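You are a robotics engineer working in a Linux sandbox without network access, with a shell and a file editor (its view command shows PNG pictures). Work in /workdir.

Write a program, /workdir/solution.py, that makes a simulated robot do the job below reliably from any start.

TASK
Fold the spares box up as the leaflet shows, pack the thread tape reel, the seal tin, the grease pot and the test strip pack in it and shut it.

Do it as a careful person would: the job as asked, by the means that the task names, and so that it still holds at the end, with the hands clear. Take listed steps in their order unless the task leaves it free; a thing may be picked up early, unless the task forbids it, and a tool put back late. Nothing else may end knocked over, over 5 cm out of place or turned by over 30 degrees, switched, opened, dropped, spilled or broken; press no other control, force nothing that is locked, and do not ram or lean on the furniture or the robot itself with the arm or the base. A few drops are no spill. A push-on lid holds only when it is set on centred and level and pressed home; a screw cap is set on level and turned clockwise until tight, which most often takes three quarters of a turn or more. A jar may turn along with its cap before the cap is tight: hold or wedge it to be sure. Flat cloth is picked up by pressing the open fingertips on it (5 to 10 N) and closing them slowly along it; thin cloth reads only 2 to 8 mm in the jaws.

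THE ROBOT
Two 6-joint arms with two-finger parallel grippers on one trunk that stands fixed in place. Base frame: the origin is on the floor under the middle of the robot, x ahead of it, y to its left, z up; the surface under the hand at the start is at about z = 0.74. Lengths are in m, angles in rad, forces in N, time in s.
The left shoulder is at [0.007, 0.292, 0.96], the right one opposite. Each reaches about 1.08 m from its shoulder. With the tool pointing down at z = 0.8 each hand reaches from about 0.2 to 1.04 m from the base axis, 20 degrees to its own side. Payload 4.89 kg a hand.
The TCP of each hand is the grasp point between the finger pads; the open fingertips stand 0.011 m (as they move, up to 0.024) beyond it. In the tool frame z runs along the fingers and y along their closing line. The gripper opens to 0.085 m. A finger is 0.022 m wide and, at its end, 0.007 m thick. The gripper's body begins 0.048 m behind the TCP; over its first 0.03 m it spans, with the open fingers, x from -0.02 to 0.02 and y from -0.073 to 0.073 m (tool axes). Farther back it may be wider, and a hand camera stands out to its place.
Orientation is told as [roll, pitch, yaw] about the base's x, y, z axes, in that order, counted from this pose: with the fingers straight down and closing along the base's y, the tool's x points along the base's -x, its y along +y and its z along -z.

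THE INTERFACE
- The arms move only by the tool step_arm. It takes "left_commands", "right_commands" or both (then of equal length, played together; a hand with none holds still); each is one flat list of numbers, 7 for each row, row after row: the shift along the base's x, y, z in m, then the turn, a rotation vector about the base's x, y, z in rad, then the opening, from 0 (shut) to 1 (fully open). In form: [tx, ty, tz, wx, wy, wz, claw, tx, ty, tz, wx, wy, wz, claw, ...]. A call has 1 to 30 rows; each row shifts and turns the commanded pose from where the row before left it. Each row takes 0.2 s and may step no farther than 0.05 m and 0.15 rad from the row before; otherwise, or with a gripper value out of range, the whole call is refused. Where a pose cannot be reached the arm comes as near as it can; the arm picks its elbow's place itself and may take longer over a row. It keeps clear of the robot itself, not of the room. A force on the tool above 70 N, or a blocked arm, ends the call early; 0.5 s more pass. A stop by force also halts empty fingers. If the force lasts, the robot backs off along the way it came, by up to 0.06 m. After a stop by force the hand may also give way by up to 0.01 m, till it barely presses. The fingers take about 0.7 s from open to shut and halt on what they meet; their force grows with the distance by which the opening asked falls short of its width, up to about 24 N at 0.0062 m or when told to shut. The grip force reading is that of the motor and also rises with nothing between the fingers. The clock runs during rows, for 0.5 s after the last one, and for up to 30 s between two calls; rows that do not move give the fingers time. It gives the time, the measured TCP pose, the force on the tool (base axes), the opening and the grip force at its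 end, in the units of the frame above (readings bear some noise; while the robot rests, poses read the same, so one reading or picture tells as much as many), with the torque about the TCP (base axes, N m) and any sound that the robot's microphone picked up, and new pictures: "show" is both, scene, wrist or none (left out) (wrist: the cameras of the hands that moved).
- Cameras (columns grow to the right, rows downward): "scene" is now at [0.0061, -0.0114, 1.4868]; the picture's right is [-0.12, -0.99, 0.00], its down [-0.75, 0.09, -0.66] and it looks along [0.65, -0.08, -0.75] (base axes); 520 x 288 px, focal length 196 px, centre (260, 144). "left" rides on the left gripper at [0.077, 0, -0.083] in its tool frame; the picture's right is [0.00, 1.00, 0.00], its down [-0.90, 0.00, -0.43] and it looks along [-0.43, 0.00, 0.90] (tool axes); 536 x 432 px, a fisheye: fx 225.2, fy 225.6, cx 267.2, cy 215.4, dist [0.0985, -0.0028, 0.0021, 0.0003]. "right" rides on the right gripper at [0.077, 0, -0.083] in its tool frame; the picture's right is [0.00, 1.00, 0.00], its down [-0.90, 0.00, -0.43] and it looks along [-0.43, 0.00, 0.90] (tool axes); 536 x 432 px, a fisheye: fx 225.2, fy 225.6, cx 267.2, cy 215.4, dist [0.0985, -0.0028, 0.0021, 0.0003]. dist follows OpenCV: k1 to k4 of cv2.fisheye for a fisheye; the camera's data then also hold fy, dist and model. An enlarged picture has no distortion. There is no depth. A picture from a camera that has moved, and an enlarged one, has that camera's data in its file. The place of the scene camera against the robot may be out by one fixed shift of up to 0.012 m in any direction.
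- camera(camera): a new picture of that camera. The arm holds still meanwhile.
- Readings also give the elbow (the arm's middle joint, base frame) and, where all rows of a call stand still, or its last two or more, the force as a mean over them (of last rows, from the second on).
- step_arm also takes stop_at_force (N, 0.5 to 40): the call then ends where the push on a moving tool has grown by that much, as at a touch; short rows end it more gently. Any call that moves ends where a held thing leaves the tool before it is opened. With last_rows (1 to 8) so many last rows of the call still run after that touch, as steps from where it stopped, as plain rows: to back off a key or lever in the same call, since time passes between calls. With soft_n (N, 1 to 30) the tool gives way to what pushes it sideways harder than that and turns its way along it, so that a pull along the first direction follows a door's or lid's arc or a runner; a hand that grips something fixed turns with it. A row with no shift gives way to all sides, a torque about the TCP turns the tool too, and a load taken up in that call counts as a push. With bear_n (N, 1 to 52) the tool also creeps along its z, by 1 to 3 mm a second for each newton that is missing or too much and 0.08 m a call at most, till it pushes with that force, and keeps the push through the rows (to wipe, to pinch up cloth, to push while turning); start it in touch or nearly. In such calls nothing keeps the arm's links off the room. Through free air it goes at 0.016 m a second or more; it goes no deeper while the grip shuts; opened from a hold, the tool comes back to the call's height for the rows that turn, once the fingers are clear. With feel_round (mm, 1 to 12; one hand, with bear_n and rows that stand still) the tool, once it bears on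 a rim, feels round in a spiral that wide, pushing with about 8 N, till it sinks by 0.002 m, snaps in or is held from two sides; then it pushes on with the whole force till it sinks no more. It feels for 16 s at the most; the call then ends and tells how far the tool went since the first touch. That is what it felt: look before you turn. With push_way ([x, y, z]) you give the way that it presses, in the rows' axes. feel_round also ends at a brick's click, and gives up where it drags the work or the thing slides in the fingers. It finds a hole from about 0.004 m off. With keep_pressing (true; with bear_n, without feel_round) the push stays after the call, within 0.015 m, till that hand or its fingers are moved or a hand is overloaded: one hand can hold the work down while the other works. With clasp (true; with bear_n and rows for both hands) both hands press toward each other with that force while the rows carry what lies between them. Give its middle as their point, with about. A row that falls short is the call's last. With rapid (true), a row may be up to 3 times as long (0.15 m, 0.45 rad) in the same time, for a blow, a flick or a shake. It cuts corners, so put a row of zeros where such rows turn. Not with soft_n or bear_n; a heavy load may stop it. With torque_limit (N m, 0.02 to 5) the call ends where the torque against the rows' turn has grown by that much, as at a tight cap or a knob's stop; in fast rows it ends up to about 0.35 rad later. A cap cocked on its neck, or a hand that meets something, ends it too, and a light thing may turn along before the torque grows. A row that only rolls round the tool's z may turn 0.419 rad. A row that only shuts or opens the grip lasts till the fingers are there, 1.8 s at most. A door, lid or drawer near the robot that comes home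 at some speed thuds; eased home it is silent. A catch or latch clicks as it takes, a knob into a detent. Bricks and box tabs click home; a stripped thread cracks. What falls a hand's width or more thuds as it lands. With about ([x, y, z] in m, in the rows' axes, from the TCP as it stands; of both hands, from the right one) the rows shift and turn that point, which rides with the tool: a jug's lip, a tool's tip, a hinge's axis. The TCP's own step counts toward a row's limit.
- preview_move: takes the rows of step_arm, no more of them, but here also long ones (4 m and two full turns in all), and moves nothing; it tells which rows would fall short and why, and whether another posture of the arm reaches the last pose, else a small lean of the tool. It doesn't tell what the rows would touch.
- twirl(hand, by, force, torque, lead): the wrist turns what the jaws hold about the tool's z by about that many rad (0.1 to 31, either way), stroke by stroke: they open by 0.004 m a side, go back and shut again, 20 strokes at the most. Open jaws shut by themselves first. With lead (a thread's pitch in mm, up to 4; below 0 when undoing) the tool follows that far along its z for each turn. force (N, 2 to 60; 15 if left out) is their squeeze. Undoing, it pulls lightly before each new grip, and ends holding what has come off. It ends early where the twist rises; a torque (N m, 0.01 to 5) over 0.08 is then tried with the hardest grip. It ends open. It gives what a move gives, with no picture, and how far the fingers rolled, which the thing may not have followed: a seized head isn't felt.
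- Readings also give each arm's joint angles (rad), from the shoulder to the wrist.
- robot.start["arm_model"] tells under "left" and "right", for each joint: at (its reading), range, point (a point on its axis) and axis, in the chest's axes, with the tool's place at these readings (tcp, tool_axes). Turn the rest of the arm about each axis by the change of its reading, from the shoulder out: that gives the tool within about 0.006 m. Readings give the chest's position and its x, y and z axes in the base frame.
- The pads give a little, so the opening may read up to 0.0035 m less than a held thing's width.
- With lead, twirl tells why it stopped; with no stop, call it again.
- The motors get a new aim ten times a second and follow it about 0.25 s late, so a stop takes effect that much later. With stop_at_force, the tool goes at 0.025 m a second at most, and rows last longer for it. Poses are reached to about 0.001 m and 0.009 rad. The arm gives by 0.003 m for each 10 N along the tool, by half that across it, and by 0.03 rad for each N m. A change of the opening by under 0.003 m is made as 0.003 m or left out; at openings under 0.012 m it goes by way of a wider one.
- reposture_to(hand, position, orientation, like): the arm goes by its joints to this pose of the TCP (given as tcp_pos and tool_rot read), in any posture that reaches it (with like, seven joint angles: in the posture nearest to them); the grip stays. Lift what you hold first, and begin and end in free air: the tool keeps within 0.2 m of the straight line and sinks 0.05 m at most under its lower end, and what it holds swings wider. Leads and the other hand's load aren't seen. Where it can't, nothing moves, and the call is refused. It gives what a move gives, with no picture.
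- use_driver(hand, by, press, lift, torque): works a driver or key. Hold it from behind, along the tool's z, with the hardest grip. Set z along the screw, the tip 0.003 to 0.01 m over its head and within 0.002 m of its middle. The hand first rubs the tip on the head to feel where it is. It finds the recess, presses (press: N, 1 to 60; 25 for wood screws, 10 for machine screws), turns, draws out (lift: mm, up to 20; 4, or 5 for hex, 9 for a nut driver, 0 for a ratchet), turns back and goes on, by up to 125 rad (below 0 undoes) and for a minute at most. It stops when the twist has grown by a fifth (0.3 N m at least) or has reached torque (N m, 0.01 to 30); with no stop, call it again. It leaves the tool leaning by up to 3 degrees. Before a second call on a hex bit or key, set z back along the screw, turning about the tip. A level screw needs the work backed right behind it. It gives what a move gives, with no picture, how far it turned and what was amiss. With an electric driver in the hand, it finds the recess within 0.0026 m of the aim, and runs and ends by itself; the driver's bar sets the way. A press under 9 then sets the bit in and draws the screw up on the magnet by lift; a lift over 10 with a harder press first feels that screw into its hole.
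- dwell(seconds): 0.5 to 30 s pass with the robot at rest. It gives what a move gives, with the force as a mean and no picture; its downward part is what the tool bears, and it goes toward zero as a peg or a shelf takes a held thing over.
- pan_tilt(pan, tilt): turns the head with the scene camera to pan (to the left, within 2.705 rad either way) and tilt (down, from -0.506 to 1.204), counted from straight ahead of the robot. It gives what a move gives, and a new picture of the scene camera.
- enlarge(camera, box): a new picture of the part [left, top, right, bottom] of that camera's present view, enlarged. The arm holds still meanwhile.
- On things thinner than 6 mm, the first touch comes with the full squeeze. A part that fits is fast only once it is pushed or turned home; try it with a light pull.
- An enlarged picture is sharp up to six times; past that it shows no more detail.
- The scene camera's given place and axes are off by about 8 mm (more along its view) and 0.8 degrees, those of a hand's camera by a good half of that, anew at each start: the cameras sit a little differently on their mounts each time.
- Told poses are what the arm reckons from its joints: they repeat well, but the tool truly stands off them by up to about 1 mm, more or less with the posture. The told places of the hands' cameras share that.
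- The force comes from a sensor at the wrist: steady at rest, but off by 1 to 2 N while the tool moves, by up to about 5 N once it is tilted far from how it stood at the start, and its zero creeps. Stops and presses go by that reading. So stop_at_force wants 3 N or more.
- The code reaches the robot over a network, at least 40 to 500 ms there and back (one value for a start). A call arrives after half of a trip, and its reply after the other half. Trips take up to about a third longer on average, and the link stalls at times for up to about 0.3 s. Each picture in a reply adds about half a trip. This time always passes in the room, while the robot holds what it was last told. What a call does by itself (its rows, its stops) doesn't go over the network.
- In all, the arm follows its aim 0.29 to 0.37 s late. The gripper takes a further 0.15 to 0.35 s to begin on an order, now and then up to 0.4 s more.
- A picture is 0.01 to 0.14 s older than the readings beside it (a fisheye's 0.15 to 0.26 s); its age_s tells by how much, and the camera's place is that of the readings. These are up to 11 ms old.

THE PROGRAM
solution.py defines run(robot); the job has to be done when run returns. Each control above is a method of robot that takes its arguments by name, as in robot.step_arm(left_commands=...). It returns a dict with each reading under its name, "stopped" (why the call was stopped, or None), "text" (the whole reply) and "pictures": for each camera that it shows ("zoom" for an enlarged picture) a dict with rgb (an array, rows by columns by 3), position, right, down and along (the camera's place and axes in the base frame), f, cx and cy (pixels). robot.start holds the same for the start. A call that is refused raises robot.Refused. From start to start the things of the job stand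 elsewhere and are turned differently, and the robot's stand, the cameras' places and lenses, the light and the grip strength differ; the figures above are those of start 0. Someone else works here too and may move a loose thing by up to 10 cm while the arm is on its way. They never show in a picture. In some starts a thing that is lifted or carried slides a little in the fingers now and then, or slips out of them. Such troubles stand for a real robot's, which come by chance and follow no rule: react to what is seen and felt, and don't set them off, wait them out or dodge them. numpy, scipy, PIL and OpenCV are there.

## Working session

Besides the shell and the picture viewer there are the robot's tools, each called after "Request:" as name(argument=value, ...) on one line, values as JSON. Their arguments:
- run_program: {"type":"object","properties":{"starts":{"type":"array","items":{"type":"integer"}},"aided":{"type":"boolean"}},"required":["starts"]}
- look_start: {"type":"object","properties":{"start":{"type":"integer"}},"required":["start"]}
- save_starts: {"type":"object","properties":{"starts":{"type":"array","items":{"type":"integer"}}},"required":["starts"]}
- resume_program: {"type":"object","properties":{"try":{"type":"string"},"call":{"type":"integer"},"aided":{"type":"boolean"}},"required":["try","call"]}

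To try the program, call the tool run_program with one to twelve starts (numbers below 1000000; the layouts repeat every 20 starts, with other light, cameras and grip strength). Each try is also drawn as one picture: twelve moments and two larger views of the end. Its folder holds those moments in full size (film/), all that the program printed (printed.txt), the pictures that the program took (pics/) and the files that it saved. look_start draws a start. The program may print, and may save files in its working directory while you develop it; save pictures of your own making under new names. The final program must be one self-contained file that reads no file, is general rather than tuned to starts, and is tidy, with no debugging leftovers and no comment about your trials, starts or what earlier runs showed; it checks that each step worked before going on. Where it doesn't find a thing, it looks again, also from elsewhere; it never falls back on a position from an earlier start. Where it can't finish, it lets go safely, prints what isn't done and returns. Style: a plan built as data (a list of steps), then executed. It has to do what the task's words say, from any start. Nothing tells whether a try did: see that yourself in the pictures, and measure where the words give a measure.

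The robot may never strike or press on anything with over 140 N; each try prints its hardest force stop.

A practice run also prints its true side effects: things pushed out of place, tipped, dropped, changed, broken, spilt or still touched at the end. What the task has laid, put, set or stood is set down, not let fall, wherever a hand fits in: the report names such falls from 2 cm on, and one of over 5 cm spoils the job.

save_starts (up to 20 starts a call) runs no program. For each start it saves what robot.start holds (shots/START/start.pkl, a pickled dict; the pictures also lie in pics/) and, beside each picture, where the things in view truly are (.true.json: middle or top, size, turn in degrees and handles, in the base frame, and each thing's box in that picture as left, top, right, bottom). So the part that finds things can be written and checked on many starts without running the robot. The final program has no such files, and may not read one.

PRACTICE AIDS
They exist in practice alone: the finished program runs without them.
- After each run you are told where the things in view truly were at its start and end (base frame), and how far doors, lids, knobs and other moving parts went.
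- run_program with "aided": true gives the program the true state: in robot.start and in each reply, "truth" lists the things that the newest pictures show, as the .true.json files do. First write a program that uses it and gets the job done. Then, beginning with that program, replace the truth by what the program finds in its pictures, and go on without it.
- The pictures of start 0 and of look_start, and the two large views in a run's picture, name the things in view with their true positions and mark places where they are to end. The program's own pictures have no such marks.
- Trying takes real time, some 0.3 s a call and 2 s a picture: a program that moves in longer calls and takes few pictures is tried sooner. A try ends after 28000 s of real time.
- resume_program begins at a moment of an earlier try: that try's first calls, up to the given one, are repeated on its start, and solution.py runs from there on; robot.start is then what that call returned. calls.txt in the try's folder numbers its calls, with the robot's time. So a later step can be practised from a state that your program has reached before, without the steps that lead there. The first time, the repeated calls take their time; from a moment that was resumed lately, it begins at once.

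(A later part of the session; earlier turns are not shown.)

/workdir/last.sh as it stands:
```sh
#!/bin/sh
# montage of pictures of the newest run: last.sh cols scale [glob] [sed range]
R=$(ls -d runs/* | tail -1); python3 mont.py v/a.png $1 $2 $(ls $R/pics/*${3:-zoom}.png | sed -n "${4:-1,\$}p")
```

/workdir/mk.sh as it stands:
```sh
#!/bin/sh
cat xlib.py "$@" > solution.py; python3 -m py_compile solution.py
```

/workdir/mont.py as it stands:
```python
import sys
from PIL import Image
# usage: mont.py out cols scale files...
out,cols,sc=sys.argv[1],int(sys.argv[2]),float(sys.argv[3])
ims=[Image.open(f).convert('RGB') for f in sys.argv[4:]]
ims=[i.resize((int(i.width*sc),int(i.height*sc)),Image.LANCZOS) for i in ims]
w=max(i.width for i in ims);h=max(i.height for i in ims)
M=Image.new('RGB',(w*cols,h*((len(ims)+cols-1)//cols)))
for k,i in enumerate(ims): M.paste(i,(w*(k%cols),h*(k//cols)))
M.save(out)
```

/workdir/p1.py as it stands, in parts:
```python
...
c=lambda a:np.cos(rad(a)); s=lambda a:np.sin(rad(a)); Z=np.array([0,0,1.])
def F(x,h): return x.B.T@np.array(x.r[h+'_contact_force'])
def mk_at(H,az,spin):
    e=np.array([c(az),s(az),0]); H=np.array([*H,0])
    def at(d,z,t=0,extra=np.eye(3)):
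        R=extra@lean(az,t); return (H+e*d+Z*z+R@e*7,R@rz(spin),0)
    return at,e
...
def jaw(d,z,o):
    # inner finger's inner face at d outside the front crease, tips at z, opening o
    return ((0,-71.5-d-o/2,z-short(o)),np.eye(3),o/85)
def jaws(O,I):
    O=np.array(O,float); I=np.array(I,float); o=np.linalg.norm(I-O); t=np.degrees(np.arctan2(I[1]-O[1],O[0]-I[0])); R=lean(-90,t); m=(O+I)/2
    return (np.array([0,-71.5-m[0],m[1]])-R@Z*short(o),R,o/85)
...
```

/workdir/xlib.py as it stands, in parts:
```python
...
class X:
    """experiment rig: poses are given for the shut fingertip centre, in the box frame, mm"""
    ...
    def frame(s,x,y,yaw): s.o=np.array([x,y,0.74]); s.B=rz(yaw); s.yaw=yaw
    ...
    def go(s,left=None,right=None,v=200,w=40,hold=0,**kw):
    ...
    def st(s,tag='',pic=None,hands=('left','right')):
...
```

View /workdir/v/a.png

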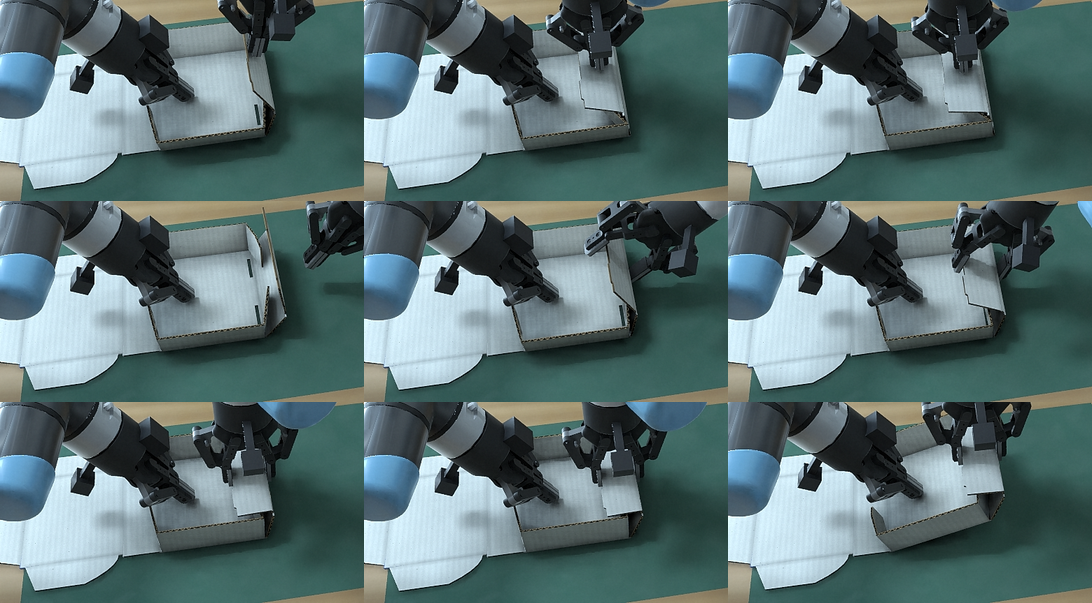

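View /workdir/v/leaf.png

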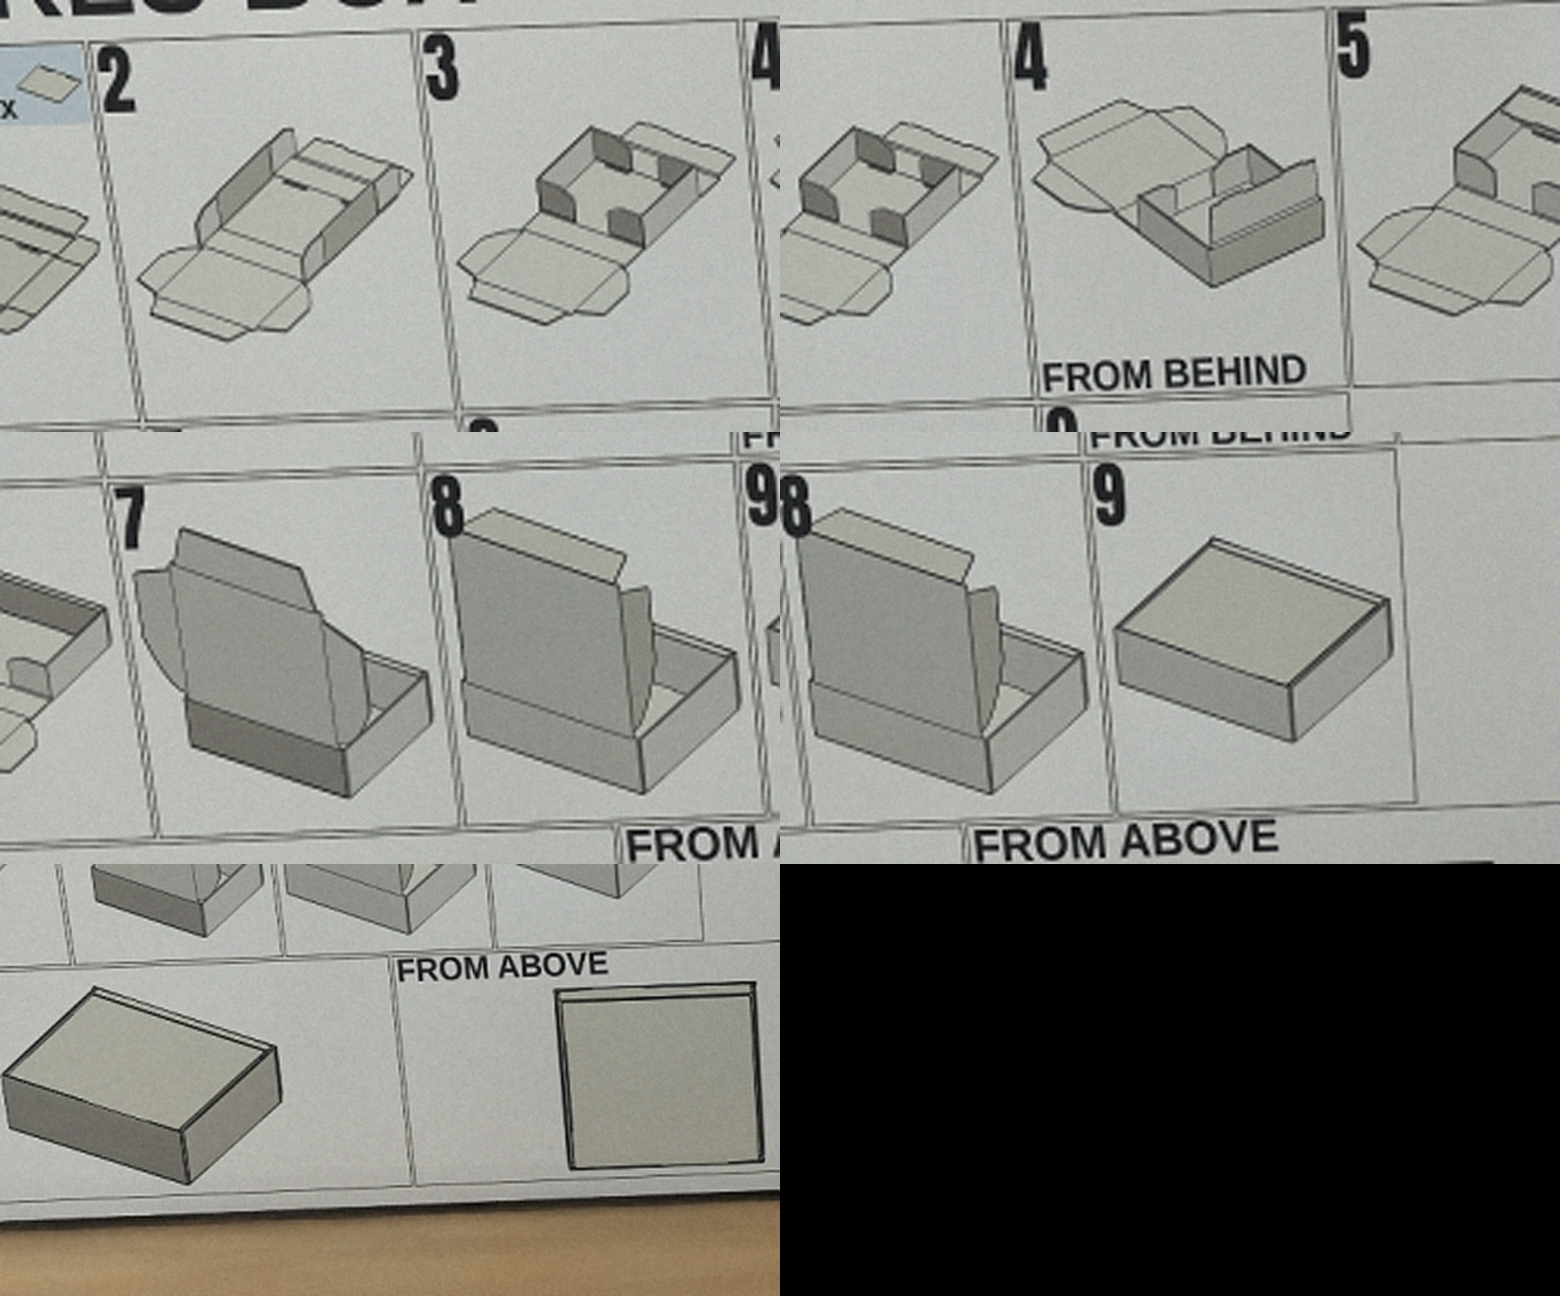

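```bash
cd /workdir && cat runs/015*/printed.txt | cut -c1-170; sed -n 36,52p runs/015*/calls.txt | cut -c1-120; cat runs/010*/printed.txt | cut -c1-190
```

```text
pry z0=0.1 fz=6.6 [(43.0, 12.2, 0.4)] edge=47.4 f=9.7 t96 LS=70 RS=71 LFE=68 RFE=67 LBE=81 RBE=82 WT=25 IW=21 box[1,1,1] 0 tilt0
rel t98 R[0.5,-185.0,1.1] F[-0.2,0.2,1.1] LS=70 RS=71 LFE=68 RFE=67 LBE=81 RBE=82 WT=8 IW=6 box[1,1,1] 0 tilt0
30 t100 R[0.7,-156.2,40.4] F[2.0,-4.2,1.9] LS=70 RS=71 LFE=68 RFE=67 LBE=81 RBE=82 FW=11 WT=25 IW=20 box[1,3,1] 0 tilt0
60 t104 R[0.0,-122.9,72.7] F[0.0,-2.7,1.9] LS=70 RS=71 LFE=68 RFE=67 LBE=81 RBE=82 FW=38 WT=28 IW=20 box[1,3,1] 0 tilt0
90 t106 R[-0.2,-68.5,82.5] F[0.9,-1.9,2.4] LS=66 RS=66 LFE=82 RFE=82 LBE=81 RBE=82 FW=74 WT=29 IW=18 box[1,3,1] 0 tilt0
rel t110 R[0.2,-186.3,57.4] F[0.7,0.0,0.2] LS=66 RS=66 LFE=68 RFE=67 LBE=81 RBE=82 FW=36 WT=14 IW=8 box[1,2,1] 0 tilt0
push t113 R[-0.1,-91.5,75.8] F[1.1,-1.9,3.0] LS=66 RS=66 LFE=86 RFE=86 LBE=81 RBE=82 FW=80 WT=28 IW=18 box[1,2,1] 0 tilt0
(-24, 68, 60) t116 R[0.0,-77.8,64.5] F[1.0,-1.3,4.9] LS=68 RS=68 LFE=110 RFE=110 LBE=81 RBE=82 FW=97 WT=26 IW=16 box[1,2,1] 0 tilt0
       0.0605 0.4
(-32, 51, 60) t118 R[-0.6,-68.9,47.0] F[-1.0,-1.0,5.1] LS=71 RS=71 LFE=111 RFE=111 LBE=81 RBE=82 FW=96 WT=33 IW=17 box[1,2,1] 0 tilt0
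       0.0632 1.2
(-32, 38, 60) t121 R[0.2,-68.4,35.1] F[0.5,-0.3,6.5] LS=71 RS=72 LFE=110 RFE=110 LBE=81 RBE=82 FW=96 WT=34 IW=17 box[1,2,1] 0 tilt0
       0.0651 1.8
(-32, 36, 46) t123 R[0.5,-61.3,35.6] F[1.4,0.8,6.5] LS=72 RS=72 LFE=110 RFE=110 LBE=81 RBE=82 FW=94 WT=37 IW=20 box[1,2,1] 0 tilt0
       0.0524 2.3
(-31, 34, 32) t125 R[0.2,-55.9,36.3] F[0.5,0.0,6.6] LS=73 RS=73 LFE=108 RFE=107 LBE=81 RBE=82 FW=91 WT=42 IW=22 box[1,2,1] 0 tilt0
       0.04 7.4
(-30, 26, 31) t127 R[0.4,-56.4,34.2] F[-3.2,-2.0,19.3] LS=73 RS=73 LFE=108 RFE=108 LBE=81 RBE=82 FW=91 WT=42 IW=24 box[1,2,1] 0 tilt0
       0.0408 13.4
(-20, 18, 21) t129 R[0.7,-59.9,24.8] F[-0.5,1.9,15.4] LS=75 RS=76 LFE=103 RFE=102 LBE=81 RBE=82 FW=85 WT=38 IW=45 box[2,2,1] 0 tilt0
       0.044 10.4
(-14, 16, 15) t131 R[0.7,-62.8,23.3] F[-0.4,2.6,15.2] LS=76 RS=76 LFE=99 RFE=98 LBE=81 RBE=82 FW=82 WT=33 IW=55 box[2,2,1] 0 tilt0
       0.044 9.4
(-8.5, 15, 10) t132 R[0.5,-65.4,22.7] F[-1.0,3.1,16.2] LS=76 RS=76 LFE=94 RFE=94 LBE=81 RBE=82 FW=79 WT=30 IW=61 box[2,2,1] 0 tilt0
       0.0435 9.7
   | stopped in row 2 (right hand): the held thing left the tool; the commanded pose is now the measured one
end t142 R[0.2,-68.2,78.6] F[0.5,-0.6,0.3] LS=72 RS=73 LFE=77 RFE=78 LBE=81 RBE=82 FW=58 WT=22 IW=37 box[1,2,1] 0 tilt0
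36 84.3 s step_arm
37 84.7 s enlarge
38 89.1 s step_arm
39 90.9 s step_arm
40 93.0 s step_arm
41 95.8 s step_arm
42 97.8 s step_arm
43 100.5 s step_arm
44 100.9 s camera
45 101.4 s enlarge
46 103.7 s step_arm
47 106.2 s step_arm
48 106.5 s enlarge
49 110.1 s step_arm
50 113.3 s step_arm
51 113.6 s enlarge
52 115.8 s step_arm
pry z0=0.0 fz=3.4 [(43, 4.7, 0.1), (39.9, 8.5, -0.1)] edge=43.1 f=0.5 t18 LS=4 box[3,-1,1] -1 tilt0
over t22 L[-58.6,10.0,24.3] F[-2.9,0.8,6.6] LS=136 LFE=-2 LBE=-2 box[5,-1,1] -1 tilt0
rel t26 LS=72 LFE=-1 LBE=-1 box[5,-1,1] -1 tilt0
pry z0=-0.2 fz=4.1 [(43, 10.5, 1.2)] edge=47.7 f=-0.1 t36 LS=72 RS=11 LFE=-1 LBE=-1 box[3,0,1] -1 tilt0
over t41 L[61.2,11.0,25.1] F[3.9,1.4,7.9] LS=72 RS=137 LFE=-1 RFE=-5 LBE=-1 RBE=-5 box[0,0,1] 0 tilt0
rel t44 LS=72 RS=73 LFE=-1 RFE=-1 LBE=-1 RBE=-1 box[0,0,1] 0 tilt0
ear t49 LS=72 RS=69 LFE=-1 RFE=-1 RBE=159 box[0,0,1] 0 tilt0
rel t52 LS=72 RS=69 LFE=-1 RFE=-1 RBE=82 box[0,0,1] 0 tilt0
ear t58 LS=68 RS=69 LFE=-1 RFE=-1 LBE=157 RBE=82 box[0,0,1] 0 tilt0
rel t60 LS=68 RS=69 LFE=-1 RFE=-1 LBE=81 RBE=82 box[1,0,1] 0 tilt0
hold t65 L[0.1,25.0,8.2] F[-8.3,2.5,24.9] R[0.7,-25.7,8.2] F[-3.1,-3.1,24.2] LS=68 RS=69 LFE=-1 RFE=-1 LBE=81 RBE=82 box[1,0,1] 0 tilt0
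ear t72 LS=68 RS=73 LFE=-1 RFE=131 LBE=81 RBE=82 box[1,0,1] 0 tilt0
rel t76 LS=68 RS=71 RFE=67 LBE=81 RBE=82 box[2,0,1] 0 tilt0
ear t82 LS=71 RS=71 LFE=134 RFE=67 LBE=81 RBE=82 box[2,0,1] 0 tilt0
rel t84 LS=70 RS=71 LFE=68 RFE=67 LBE=81 RBE=82 box[2,0,1] 0 tilt0
```

```bash
cd /workdir && cat > e2.py <<'EOF'
def run(robot):
    x=X(robot); x.frame(0.630,0.003,0); h='right'; go=lambda p,**k:x.go(right=p,**k); H=(h,)
    at,e=mk_at((0,-71.5),-90,0)
    J=lambda O,t,o: jaws(O,(O[0]-o*c(t),O[1]+o*s(t)))
    go([at(30,78,12),at(70,60,20),at(85,50,65)],v=100)
    go([J((95,26),68,44)],hold=3); x.st('rel',None,H)
    go([J(O,68,44) for O in ((40,28),(20,35),(8,38))],v=60); x.st('raised','z',H)
    for O,I in (((8,36),(-17,70)),((7,33),(-23,55)),((3,31),(-28,48)),((2,28),(-28,39)),((2,24),(-21,27)),((1.5,21),(-13,21)),((1.5,19),(-7.5,19))):
        go([jaws(O,I)],v=30,w=25,hold=2); x.st(str(I),'z' if I[1] in(55,39,27,19) else None,H); print('      ',x.r['right_opening'],x.r['right_grip_force'])
    go([jaw(-16,19,25)],hold=3); go([jaw(-16,80,25)]); x.st('end','z',H)
EOF
./mk.sh p1.py e2.py
```

```text
(no output)
```

Request:
resume_program(try="015_start9", call=48, aided=true)

```text
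start 9: the program ran to its end; ended at 136 s after 19 calls; force stops 1, the hardest at 74 N; side effects: sb box is still touched; sb box inner is still touched; picture: runs/017_start9/film.png
truly, at the start (base frame, m): spares box middle [0.627, 0.001, 0.741], turned 0.0 degrees; thread tape reel middle [0.667, -0.489, 0.752], turned 63.0 degrees; spares box inside top [0.627, 0.002, 0.743], turned 0.0 degrees; seal tin middle [0.709, -0.404, 0.753], turned 63.0 degrees; grease pot middle [0.577, -0.445, 0.753], turned 63.0 degrees; test strip pack middle [0.615, -0.357, 0.752], turned 63.0 degrees; spares box left side middle [0.522, 0.001, 0.741], turned to -0.0 degrees (shut 90.0, open 0.0); spares box left front ear middle [0.522, -0.096, 0.741], turned to -0.0 degrees (shut 90.0, open 0.0); spares box left back ear middle [0.523, 0.096, 0.741], turned to 0.0 degrees (shut 90.0, open 0.0); spares box front wall middle [0.627, -0.095, 0.741], turned to -0.0 degrees (shut 90.0, open 0.0); spares box wall top middle [0.627, -0.121, 0.741], turned to -0.0 degrees (shut 90.0, open 0.0); spares box inner wall middle [0.626, -0.148, 0.741], turned to 0.0 degrees (shut 90.0, open 0.0); spares box back wall middle [0.628, 0.096, 0.741], turned to -0.0 degrees (shut 90.0, open 0.0); spares box left lid wing middle [0.533, 0.189, 0.741], turned to 0.0 degrees (shut 90.0, open 0.0); spares box right side middle [0.732, 0.0, 0.741], turned to -0.0 degrees (shut 90.0, open 0.0); spares box right front ear middle [0.732, -0.097, 0.741], turned to -0.0 degrees (shut 90.0, open 0.0)
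truly, at the end (base frame, m): spares box middle [0.632, 0.008, 0.741], turned 0.0 degrees; thread tape reel middle [0.667, -0.489, 0.752], turned 63.0 degrees; spares box inside top [0.632, 0.01, 0.743], turned 0.0 degrees; seal tin middle [0.709, -0.404, 0.753], turned 63.0 degrees; grease pot middle [0.577, -0.445, 0.753], turned 63.0 degrees; test strip pack middle [0.615, -0.357, 0.752], turned 63.0 degrees; spares box inner wall middle [0.631, -0.055, 0.808], turned to 7.9 degrees (shut 90.0, open 0.0); spares box wall top middle [0.631, -0.073, 0.79], turned to 53.1 degrees (shut 90.0, open 0.0); spares box back wall middle [0.632, 0.103, 0.742], turned to 0.0 degrees (shut 90.0, open 0.0); spares box right back ear middle [0.695, 0.08, 0.771], turned to 82.3 degrees (shut 90.0, open 0.0); spares box left back ear middle [0.568, 0.081, 0.772], turned to 80.7 degrees (shut 90.0, open 0.0); spares box front wall middle [0.631, -0.07, 0.764], turned to 75.2 degrees (shut 90.0, open 0.0); spares box left front ear middle [0.571, -0.061, 0.773], turned to 87.3 degrees (shut 90.0, open 0.0); spares box right front ear middle [0.691, -0.062, 0.772], turned to 87.3 degrees (shut 90.0, open 0.0); spares box left side middle [0.543, 0.008, 0.764], turned to 72.8 degrees (shut 90.0, open 0.0); spares box right side middle [0.72, 0.008, 0.764], turned to 73.7 degrees (shut 90.0, open 0.0)
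truly, parts that move: spares box left side turns from 90 (shut) to 0 (open) degrees: -0 at the start, -0 to 85.1 on the way, 72.8 at the end; spares box left front ear turns from 90 (shut) to 0 (open) degrees: -0 at the start, -0 to 148.7 on the way, 87.3 at the end; spares box left back ear turns from 90 (shut) to 0 (open) degrees: 0 at the start, 0 to 80.8 on the way, 80.7 at the end; spares box front wall turns from 90 (shut) to 0 (open) degrees: -0 at the start, -0 to 102.9 on the way, 75.2 at the end; spares box wall top turns from 90 (shut) to 0 (open) degrees: -0 at the start, -0 to 88.8 on the way, 53.1 at the end; spares box inner wall turns from 90 (shut) to 0 (open) degrees: 0 at the start, 0 to 18.3 on the way, 7.9 at the end; spares box back wall turns from 90 (shut) to 0 (open) degrees: -0 at the start, -0 to -0 on the way, 0 at the end; spares box left lid wing turns from 90 (shut) to 0 (open) degrees: 0 at the start, 0 to 0 on the way, 0 at the end
rel t112 R[-0.1,-155.6,44.3] F[-1.5,-0.4,2.5] LS=66 RS=66 LFE=68 RFE=67 LBE=81 RBE=82 FW=36 WT=14 IW=8 box[0,0,1] 0 tilt0
raised t114 R[0.2,-69.2,56.8] F[-0.1,-2.4,2.4] LS=65 RS=65 LFE=91 RFE=91 LBE=81 RBE=82 FW=87 WT=18 IW=10 box[0,0,1] 0 tilt0
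(-17, 70) t118 R[0.4,-66.2,51.7] F[-1.0,-0.6,6.7] LS=66 RS=66 LFE=103 RFE=103 LBE=81 RBE=82 FW=94 WT=22 IW=13 box[0,0,1] 0 tilt0
       0.0421 1.1
(-23, 55) t120 R[0.9,-62.5,46.7] F[-1.7,-0.2,12.6] LS=68 RS=68 LFE=121 RFE=121 LBE=81 RBE=82 FW=99 WT=36 IW=18 box[0,0,1] 0 tilt0
       0.0383 4.9
(-28, 48) t122 R[0.8,-58.6,44.4] F[-1.4,-1.6,18.0] LS=70 RS=69 LFE=138 RFE=138 LBE=81 RBE=82 FW=103 WT=46 IW=18 box[0,0,1] 0 tilt0
       0.0373 5.5
(-28, 39) t124 R[1.1,-58.2,46.1] F[-8.7,-3.7,30.8] LS=72 RS=71 LFE=142 RFE=142 LBE=81 RBE=82 FW=103 WT=51 IW=15 box[1,0,1] 0 tilt0
       0.0348 6.6
(-21, 27) t127 R[1.1,-56.1,50.0] F[-12.3,5.5,54.6] LS=74 RS=74 LFE=146 RFE=146 LBE=81 RBE=82 FW=102 WT=59 IW=10 box[1,0,1] 0 tilt0
       0.0273 11.8
(-13, 21) t129 R[0.9,-53.4,51.4] F[-13.4,18.5,64.4] LS=75 RS=75 LFE=149 RFE=149 LBE=81 RBE=82 FW=101 WT=65 IW=7 box[1,0,1] 0 tilt0
       0.0192 13.6
   | stops so far: 1, the hardest at 74 N
   | stopped in row 2 (right hand): the force on the tool passed its limit at 74 N (the readings are from after the stop); the commanded pose is now the measured one
(-7.5, 19) t131 R[1.7,-54.7,52.1] F[-0.3,-3.4,5.8] LS=78 RS=79 LFE=140 RFE=139 LBE=81 RBE=82 FW=97 WT=67 IW=10 box[1,5,1] 0 tilt0
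       0.0081 0.0
   | stops so far: 1, the hardest at 74 N
   | stops so far: 1, the hardest at 74 N
   | stopped in row 2 (right hand): the held thing left the tool; the commanded pose is now the measured one
end t135 R[-0.1,-67.7,77.6] F[0.6,-1.0,0.5] LS=73 RS=74 LFE=87 RFE=87 LBE=81 RBE=82 FW=75 WT=53 IW=8 box[2,5,1] 0 tilt0
```

```bash
cd /workdir && cat >> p1.py <<'EOF'
def J(O,t,o): return jaws(O,(O[0]-o*c(t),O[1]+o*s(t)))
def hook(fw,curl,zo,deep):
    # outer fingertip on the wall at height zo, free edge on the inner pad, deep mm behind the tip
    u=lambda a:np.array([c(a),s(a)])
    E=np.array([0,1.5])+47*u(fw)+6.8*u(fw+curl*.75)+45*u(fw+curl); O=np.array([1.5/s(fw)+(zo-1.5)*c(fw)/s(fw),zo]); d=E-O; L=np.hypot(*d)
    t=180-np.degrees(np.arctan2(d[1],d[0])+np.arcsin(deep/L))
    return J(O,t,np.sqrt(L*L-deep*deep))
EOF
cat > e2.py <<'EOF'
def run(robot):
    x=X(robot); x.frame(0.630,0.003,0); h='right'; go=lambda p,**k:x.go(right=p,**k); H=(h,)
    at,e=mk_at((0,-71.5),-90,0)
    g=lambda:f"o{x.r['right_opening']*1000:.0f}/{x.g[h]*85:.0f} g{x.r['right_grip_force']:.0f}"
    go([at(30,78,12),at(70,60,20),at(95,60,65)],v=100)
    go([J((95,26),68,80)],hold=3)
    go([J(O,68,80) for O in ((40,26),(20,28),(7,30))],v=60); x.st('raised','z',H)
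    for curl,zo in ((35,30),(55,28),(75,25),(95,22)):
        go([hook(80,curl,zo,16)],v=30,w=25,hold=2); x.st(f'{curl} '+g(),'z' if curl==95 else None,H)
    go([hook(78,curl,zo,16) for curl,zo in ((75,25),(55,28))]+[J((8,30),55,75)],v=40,hold=2); x.st('rel '+g(),'z',H)
    go([J((45,30),55,75)],v=60); go([J((45,30),55,52)],hold=2); x.st('out '+g(),None,H)
    for O,I in (((8,33),(-19,76)),((7,31),(-27,64)),((6,30),(-30,54)),((3,29),(-33,47)),((2,27),(-32,37)),((2,22),(-23,24)),((1.5,18),(-14,18)),((1.5,17),(-7.5,17))):
        go([jaws(O,I)],v=30,w=25,hold=2); x.st(str(I)+g(),'z' if I[1] in(76,54,37,24,17) else None,H)
        if F(x,h)[2]>35: break
    go([jaw(-16,19,25)],hold=3); go([jaw(-16,80,25)]); x.st('end','z',H)
EOF
./mk.sh p1.py e2.py
```

```text
(no output)
```

Request:
resume_program(try="015_start9", call=48, aided=true)

```text
start 9: the program ran to its end; ended at 155 s after 30 calls; force stops 0; side effects: sb box is still touched; sb box inner is still touched; picture: runs/018_start9/film.png
truly, at the start (base frame, m): spares box middle [0.627, 0.001, 0.741], turned 0.0 degrees; thread tape reel middle [0.667, -0.489, 0.752], turned 63.0 degrees; spares box inside top [0.627, 0.002, 0.743], turned 0.0 degrees; seal tin middle [0.709, -0.404, 0.753], turned 63.0 degrees; grease pot middle [0.577, -0.445, 0.753], turned 63.0 degrees; test strip pack middle [0.615, -0.357, 0.752], turned 63.0 degrees; spares box left side middle [0.522, 0.001, 0.741], turned to -0.0 degrees (shut 90.0, open 0.0); spares box left front ear middle [0.522, -0.096, 0.741], turned to -0.0 degrees (shut 90.0, open 0.0); spares box left back ear middle [0.523, 0.096, 0.741], turned to 0.0 degrees (shut 90.0, open 0.0); spares box front wall middle [0.627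, -0.095, 0.741], turned to -0.0 degrees (shut 90.0, open 0.0); spares box wall top middle [0.627, -0.121, 0.741], turned to -0.0 degrees (shut 90.0, open 0.0); spares box inner wall middle [0.626, -0.148, 0.741], turned to 0.0 degrees (shut 90.0, open 0.0); spares box back wall middle [0.628, 0.096, 0.741], turned to -0.0 degrees (shut 90.0, open 0.0); spares box left lid wing middle [0.533, 0.189, 0.741], turned to 0.0 degrees (shut 90.0, open 0.0); spares box right side middle [0.732, 0.0, 0.741], turned to -0.0 degrees (shut 90.0, open 0.0); spares box right front ear middle [0.732, -0.097, 0.741], turned to -0.0 degrees (shut 90.0, open 0.0)
truly, at the end (base frame, m): spares box middle [0.631, 0.026, 0.741], turned 0.0 degrees; thread tape reel middle [0.667, -0.489, 0.752], turned 63.0 degrees; spares box inside top [0.631, 0.027, 0.743], turned 0.0 degrees; seal tin middle [0.709, -0.404, 0.753], turned 63.0 degrees; grease pot middle [0.577, -0.445, 0.753], turned 63.0 degrees; test strip pack middle [0.615, -0.357, 0.752], turned 63.0 degrees; spares box inner wall middle [0.631, -0.075, 0.811], turned to 9.1 degrees (shut 90.0, open 0.0); spares box wall top middle [0.631, -0.071, 0.785], turned to 16.0 degrees (shut 90.0, open 0.0); spares box front wall middle [0.631, -0.058, 0.762], turned to 58.6 degrees (shut 90.0, open 0.0); spares box back wall middle [0.631, 0.121, 0.741], turned to 0.0 degrees (shut 90.0, open 0.0); spares box left back ear middle [0.563, 0.098, 0.774], turned to 80.4 degrees (shut 90.0, open 0.0); spares box right back ear middle [0.699, 0.098, 0.774], turned to 82.0 degrees (shut 90.0, open 0.0); spares box left side middle [0.539, 0.025, 0.763], turned to 64.0 degrees (shut 90.0, open 0.0); spares box right side middle [0.723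, 0.026, 0.763], turned to 64.1 degrees (shut 90.0, open 0.0); spares box left front ear middle [0.565, -0.051, 0.775], turned to 73.2 degrees (shut 90.0, open 0.0); spares box right front ear middle [0.698, -0.051, 0.775], turned to 73.2 degrees (shut 90.0, open 0.0)
truly, parts that move: spares box left side turns from 90 (shut) to 0 (open) degrees: -0 at the start, -0 to 65.9 on the way, 64 at the end; spares box left front ear turns from 90 (shut) to 0 (open) degrees: -0 at the start, -0 to 84.4 on the way, 73.2 at the end; spares box left back ear turns from 90 (shut) to 0 (open) degrees: 0 at the start, 0 to 80.8 on the way, 80.4 at the end; spares box front wall turns from 90 (shut) to 0 (open) degrees: -0 at the start, -0 to 79.2 on the way, 58.6 at the end; spares box wall top turns from 90 (shut) to 0 (open) degrees: -0 at the start, -0 to 29.4 on the way, 16 at the end; spares box inner wall turns from 90 (shut) to 0 (open) degrees: 0 at the start, 0 to 18.3 on the way, 9.1 at the end; spares box back wall turns from 90 (shut) to 0 (open) degrees: -0 at the start, -0 to 0.8 on the way, 0 at the end; spares box left lid wing turns from 90 (shut) to 0 (open) degrees: 0 at the start, 0 to 0 on the way, 0 at the end
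raised t114 R[0.4,-54.1,62.5] F[-0.1,-5.0,3.8] LS=65 RS=65 LFE=81 RFE=81 LBE=81 RBE=82 FW=73 WT=14 IW=8 box[0,0,1] 0 tilt0
35 o66/66 g1 t117 R[0.5,-55.9,54.4] F[0.0,-3.2,3.7] LS=65 RS=65 LFE=83 RFE=83 LBE=81 RBE=82 FW=76 WT=14 IW=8 box[0,0,1] 0 tilt0
55 o64/64 g2 t119 R[0.8,-51.0,46.0] F[-1.9,-3.8,2.9] LS=65 RS=65 LFE=84 RFE=84 LBE=81 RBE=82 FW=77 WT=14 IW=8 box[0,0,1] 0 tilt0
75 o62/61 g2 t121 R[0.6,-48.9,36.2] F[-0.7,-3.5,2.4] LS=65 RS=65 LFE=83 RFE=83 LBE=81 RBE=82 FW=76 WT=14 IW=8 box[0,0,1] 0 tilt0
95 o56/56 g1 t123 R[0.9,-48.5,27.0] F[0.5,-2.2,3.4] LS=65 RS=65 LFE=84 RFE=84 LBE=81 RBE=82 FW=79 WT=19 IW=11 box[0,0,1] 0 tilt0
rel o76/75 g2 t126 R[-0.0,-50.7,54.0] F[-2.0,-2.4,-0.1] LS=65 RS=65 LFE=82 RFE=82 LBE=81 RBE=82 FW=73 WT=12 IW=7 box[0,0,1] 0 tilt0
out o52/52 g0 t130 R[0.2,-98.0,48.1] F[-0.1,0.2,2.7] LS=65 RS=65 LFE=68 RFE=67 LBE=81 RBE=82 FW=42 WT=12 IW=7 box[1,0,1] 0 tilt0
(-19, 76)o52/51 g6 t133 R[0.2,-64.1,52.0] F[-2.0,-6.0,3.7] LS=64 RS=64 LFE=82 RFE=82 LBE=81 RBE=82 FW=74 WT=9 IW=5 box[1,0,1] 0 tilt0
   | stopped in row 5 (right hand): the held thing left the tool; the commanded pose is now the measured one
(-27, 64)o48/47 g2 t137 R[0.5,-60.8,45.6] F[-0.3,-2.2,1.1] LS=64 RS=64 LFE=80 RFE=80 LBE=81 RBE=82 FW=72 WT=10 IW=5 box[1,2,2] 0 tilt0
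(-30, 54)o44/43 g1 t139 R[0.7,-58.7,40.6] F[-0.8,-2.1,1.1] LS=64 RS=64 LFE=76 RFE=76 LBE=81 RBE=82 FW=64 WT=10 IW=5 BW=1 box[1,7,2] 0 tilt1
(-33, 47)o40/40 g1 t142 R[0.7,-56.2,37.1] F[-0.5,-1.1,0.2] LS=64 RS=64 LFE=76 RFE=76 LBE=80 RBE=82 FW=62 WT=10 IW=5 BW=1 box[1,11,2] 0 tilt1
(-32, 37)o36/35 g0 t144 R[0.3,-56.3,32.2] F[-0.1,-1.6,0.4] LS=64 RS=64 LFE=78 RFE=78 LBE=80 RBE=82 FW=66 WT=10 IW=5 box[1,13,2] 0 tilt0
(-23, 24)o25/25 g0 t147 R[0.3,-61.3,24.1] F[0.1,-1.3,0.7] LS=64 RS=64 LFE=76 RFE=76 LBE=80 RBE=82 FW=63 WT=16 IW=9 box[1,19,1] 0 tilt0
(-14, 18)o16/16 g2 t149 R[0.1,-65.6,22.3] F[-0.7,-2.9,6.2] LS=64 RS=64 LFE=75 RFE=75 LBE=80 RBE=82 FW=61 WT=18 IW=10 box[1,23,1] 0 tilt0
(-7.5, 17)o14/9 g17 t150 R[0.4,-66.5,22.6] F[-0.7,2.1,8.2] LS=64 RS=64 LFE=75 RFE=75 LBE=80 RBE=82 FW=61 WT=20 IW=7 box[1,22,2] 0 tilt0
end t155 R[-0.1,-68.8,80.4] F[0.3,-0.9,-0.5] LS=64 RS=64 LFE=73 RFE=73 LBE=80 RBE=82 FW=59 WT=16 IW=9 box[1,23,1] 0 tilt0
```

```bash
cd /workdir && ./last.sh 3 0.8 zoom 1,6
```

```text
(no output)
```

View /workdir/v/a.png

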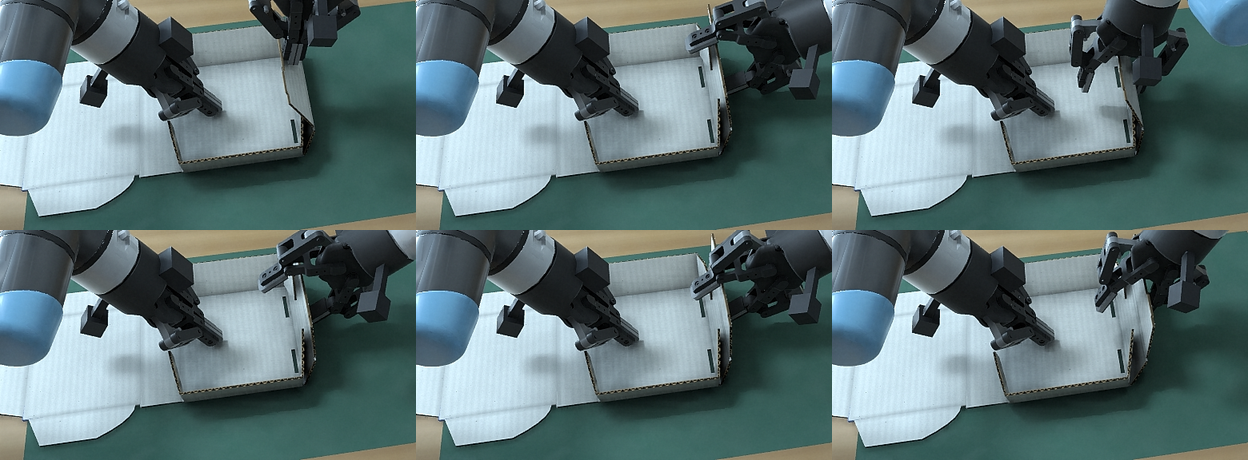

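```bash
cd /workdir && cat > e2.py <<'EOF'
def run(robot):
    x=X(robot); x.frame(0.630,0.003,0); h='right'; go=lambda p,**k:x.go(right=p,**k); H=(h,)
    at,e=mk_at((0,-71.5),-90,0)
    g=lambda:f"o{x.r['right_opening']*1000:.0f}/{x.g[h]*85:.0f} g{x.r['right_grip_force']:.0f}"
    for P in (((-22,78),(-33,68),(-37,62)),((-27,59),),((-24,50),)):
        go([at(*p) for p in P],v=40); x.st(str(P[-1]),None,H)
    go([at(-22,62),at(-10,78),at(20,85,10),at(65,60,45)],v=80)
    go([J((55,30),55,50)],hold=3); x.st('out '+g(),'z',H)
    for O,I in (((6,33),(-22,74)),((6,31),(-29,63)),((5,30),(-31,53)),((2,29),(-34,47)),((1,27),(-33,37)),((1,22),(-24,24)),((1,18),(-14,18)),((1,17),(-8,17))):
        if go([jaws(O,I)],v=30,w=25,hold=2): break
        x.st(str(I)+g(),'z' if I[1] in(53,37,24,17) else None,H)
        if F(x,h)[2]>35: break
    go([jaw(-16,19,25)],hold=3); go([jaw(-16,80,25)]); x.st('end','z',H)
EOF
./mk.sh p1.py e2.py
```

```text
(no output)
```

Request:
resume_program(try="015_start9", call=48, aided=true)

```text
start 9: the program ran to its end; ended at 134 s after 17 calls; force stops 1, the hardest at 75 N; side effects: sb box is still touched; sb box inner is still touched; picture: runs/019_start9/film.png
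truly, at the start (base frame, m): spares box middle [0.627, 0.001, 0.741], turned 0.0 degrees; thread tape reel middle [0.667, -0.489, 0.752], turned 63.0 degrees; spares box inside top [0.627, 0.002, 0.743], turned 0.0 degrees; seal tin middle [0.709, -0.404, 0.753], turned 63.0 degrees; grease pot middle [0.577, -0.445, 0.753], turned 63.0 degrees; test strip pack middle [0.615, -0.357, 0.752], turned 63.0 degrees; spares box left side middle [0.522, 0.001, 0.741], turned to -0.0 degrees (shut 90.0, open 0.0); spares box left front ear middle [0.522, -0.096, 0.741], turned to -0.0 degrees (shut 90.0, open 0.0); spares box left back ear middle [0.523, 0.096, 0.741], turned to 0.0 degrees (shut 90.0, open 0.0); spares box front wall middle [0.627, -0.095, 0.741], turned to -0.0 degrees (shut 90.0, open 0.0); spares box wall top middle [0.627, -0.121, 0.741], turned to -0.0 degrees (shut 90.0, open 0.0); spares box inner wall middle [0.626, -0.148, 0.741], turned to 0.0 degrees (shut 90.0, open 0.0); spares box back wall middle [0.628, 0.096, 0.741], turned to -0.0 degrees (shut 90.0, open 0.0); spares box left lid wing middle [0.533, 0.189, 0.741], turned to 0.0 degrees (shut 90.0, open 0.0); spares box right side middle [0.732, 0.0, 0.741], turned to -0.0 degrees (shut 90.0, open 0.0); spares box right front ear middle [0.732, -0.097, 0.741], turned to -0.0 degrees (shut 90.0, open 0.0)
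truly, at the end (base frame, m): spares box middle [0.632, 0.003, 0.741], turned 0.0 degrees; thread tape reel middle [0.667, -0.489, 0.752], turned 63.0 degrees; spares box inside top [0.632, 0.004, 0.743], turned 0.0 degrees; seal tin middle [0.709, -0.404, 0.753], turned 63.0 degrees; grease pot middle [0.577, -0.445, 0.753], turned 63.0 degrees; test strip pack middle [0.615, -0.357, 0.752], turned 63.0 degrees; spares box inner wall middle [0.632, -0.054, 0.81], turned to 16.2 degrees (shut 90.0, open 0.0); spares box wall top middle [0.632, -0.073, 0.791], turned to 37.6 degrees (shut 90.0, open 0.0); spares box back wall middle [0.632, 0.098, 0.742], turned to 0.0 degrees (shut 90.0, open 0.0); spares box right back ear middle [0.693, 0.075, 0.77], turned to 82.3 degrees (shut 90.0, open 0.0); spares box left back ear middle [0.571, 0.075, 0.77], turned to 80.8 degrees (shut 90.0, open 0.0); spares box front wall middle [0.632, -0.072, 0.765], turned to 82.9 degrees (shut 90.0, open 0.0); spares box left front ear middle [0.574, -0.067, 0.771], turned to 87.6 degrees (shut 90.0, open 0.0); spares box right front ear middle [0.691, -0.067, 0.771], turned to 87.6 degrees (shut 90.0, open 0.0); spares box left side middle [0.545, 0.003, 0.765], turned to 76.9 degrees (shut 90.0, open 0.0); spares box right side middle [0.719, 0.003, 0.765], turned to 76.9 degrees (shut 90.0, open 0.0)
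truly, parts that move: spares box left side turns from 90 (shut) to 0 (open) degrees: -0 at the start, -0 to 83 on the way, 76.9 at the end; spares box left front ear turns from 90 (shut) to 0 (open) degrees: -0 at the start, -0 to 125.4 on the way, 87.6 at the end; spares box left back ear turns from 90 (shut) to 0 (open) degrees: 0 at the start, 0 to 80.8 on the way, 80.8 at the end; spares box front wall turns from 90 (shut) to 0 (open) degrees: -0 at the start, -0 to 98.4 on the way, 82.9 at the end; spares box wall top turns from 90 (shut) to 0 (open) degrees: -0 at the start, -0 to 60.1 on the way, 37.6 at the end; spares box inner wall turns from 90 (shut) to 0 (open) degrees: 0 at the start, 0 to 26.8 on the way, 16.2 at the end; spares box back wall turns from 90 (shut) to 0 (open) degrees: -0 at the start, -0 to -0 on the way, 0 at the end; spares box left lid wing turns from 90 (shut) to 0 (open) degrees: 0 at the start, 0 to 0 on the way, 0 at the end
(-37, 62) t109 R[0.2,-41.1,64.3] F[1.3,-2.8,7.5] LS=70 RS=70 LFE=119 RFE=119 LBE=81 RBE=82 FW=98 WT=36 IW=20 box[0,1,1] 0 tilt0
(-27, 59) t110 R[0.6,-49.6,61.8] F[0.9,0.3,7.7] LS=71 RS=71 LFE=116 RFE=116 LBE=81 RBE=82 FW=97 WT=37 IW=19 box[0,0,1] 0 tilt0
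(-24, 50) t112 R[1.5,-51.5,57.5] F[-0.9,3.3,16.9] LS=73 RS=73 LFE=120 RFE=120 LBE=81 RBE=82 FW=97 WT=44 IW=19 box[0,0,1] 0 tilt0
out o50/50 g0 t117 R[0.6,-108.8,47.8] F[-1.5,-0.4,2.9] LS=70 RS=70 LFE=78 RFE=79 LBE=81 RBE=82 FW=63 WT=20 IW=8 box[0,0,1] 0 tilt0
(-22, 74)o50/50 g0 t121 R[0.2,-60.8,51.0] F[-1.0,-2.0,2.8] LS=69 RS=69 LFE=105 RFE=105 LBE=81 RBE=82 FW=95 WT=25 IW=10 box[0,0,1] 0 tilt0
(-29, 63)o48/47 g2 t123 R[0.8,-58.0,46.3] F[-1.4,-1.3,8.3] LS=72 RS=72 LFE=114 RFE=114 LBE=81 RBE=82 FW=96 WT=38 IW=16 box[0,0,1] 0 tilt0
(-31, 53)o44/43 g4 t125 R[0.8,-57.2,44.9] F[-3.2,-1.9,14.8] LS=75 RS=75 LFE=121 RFE=121 LBE=81 RBE=82 FW=97 WT=47 IW=21 box[1,0,1] 0 tilt0
(-34, 47)o43/40 g6 t128 R[0.9,-54.6,45.7] F[-4.7,-5.1,23.8] LS=76 RS=76 LFE=123 RFE=123 LBE=81 RBE=82 FW=97 WT=50 IW=21 box[1,0,1] 0 tilt0
(-33, 37)o40/35 g13 t130 R[1.1,-50.7,47.1] F[-8.4,4.7,38.3] LS=79 RS=79 LFE=125 RFE=126 LBE=81 RBE=82 FW=96 WT=52 IW=27 box[1,0,1] 0 tilt0
   | stops so far: 1, the hardest at 75 N
   | stopped in row 5 (right hand): the force on the tool passed its limit at 75 N (the readings are from after the stop); the commanded pose is now the measured one
   | stops so far: 1, the hardest at 75 N
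end t134 R[-0.4,-68.7,77.8] F[1.0,-1.2,0.4] LS=77 RS=77 LFE=88 RFE=88 LBE=81 RBE=82 FW=83 WT=38 IW=16 box[2,0,1] 0 tilt0
```

```bash
cd /workdir && cat > e2.py <<'EOF'
def run(robot):
    x=X(robot); x.frame(0.630,0.003,0); h='right'; go=lambda p,**k:x.go(right=p,**k); H=(h,)
    at,e=mk_at((0,-71.5),-90,0)
    g=lambda:f"o{x.r['right_opening']*1000:.0f}/{x.g[h]*85:.0f} g{x.r['right_grip_force']:.0f}"
    go([at(30,78,12),at(70,60,20),at(95,60,65)],v=100)
    go([J((95,26),68,80)],hold=3)
    go([J(O,66,80) for O in ((40,26),(20,28),(3,30))],v=60); x.st('raised',None,H)
    for O,t,o in (((5,30),66,60),((7,30),50,58),((7,29),35,55),((7,28),20,52),((6,26),8,50)):
        go([J(O,t,o)],v=30,w=25,hold=3); x.st(f'{t} '+g(),'z' if t in(66,8) else None,H)
    go([J((6,29),25,56)],w=25); go([J((6,31),45,66),J((6,33),68,66)],w=25); x.st('rel '+g(),'z',H)
    go([J((12,33),75,66)],w=25); go([J((12,33),75,52)],hold=3); x.st('out '+g(),None,H)
    for O,I in (((7,33),(-19,76)),((7,31),(-26,64)),((6,30),(-29,54)),((3,29),(-33,47)),((1,27),(-33,37)),((1,22),(-24,24)),((1,18),(-14,18)),((1,17),(-8,17))):
        if go([jaws(O,I)],v=30,w=25,hold=2): return
        x.st(str(I)+g(),'z' if I[1] in(54,37,24,17) else None,H)
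        if F(x,h)[2]>35: return
    go([jaw(-16,19,25)],hold=3); go([jaw(-16,80,25)]); x.st('end','z',H)
EOF
./mk.sh p1.py e2.py
```

```text
(no output)
```

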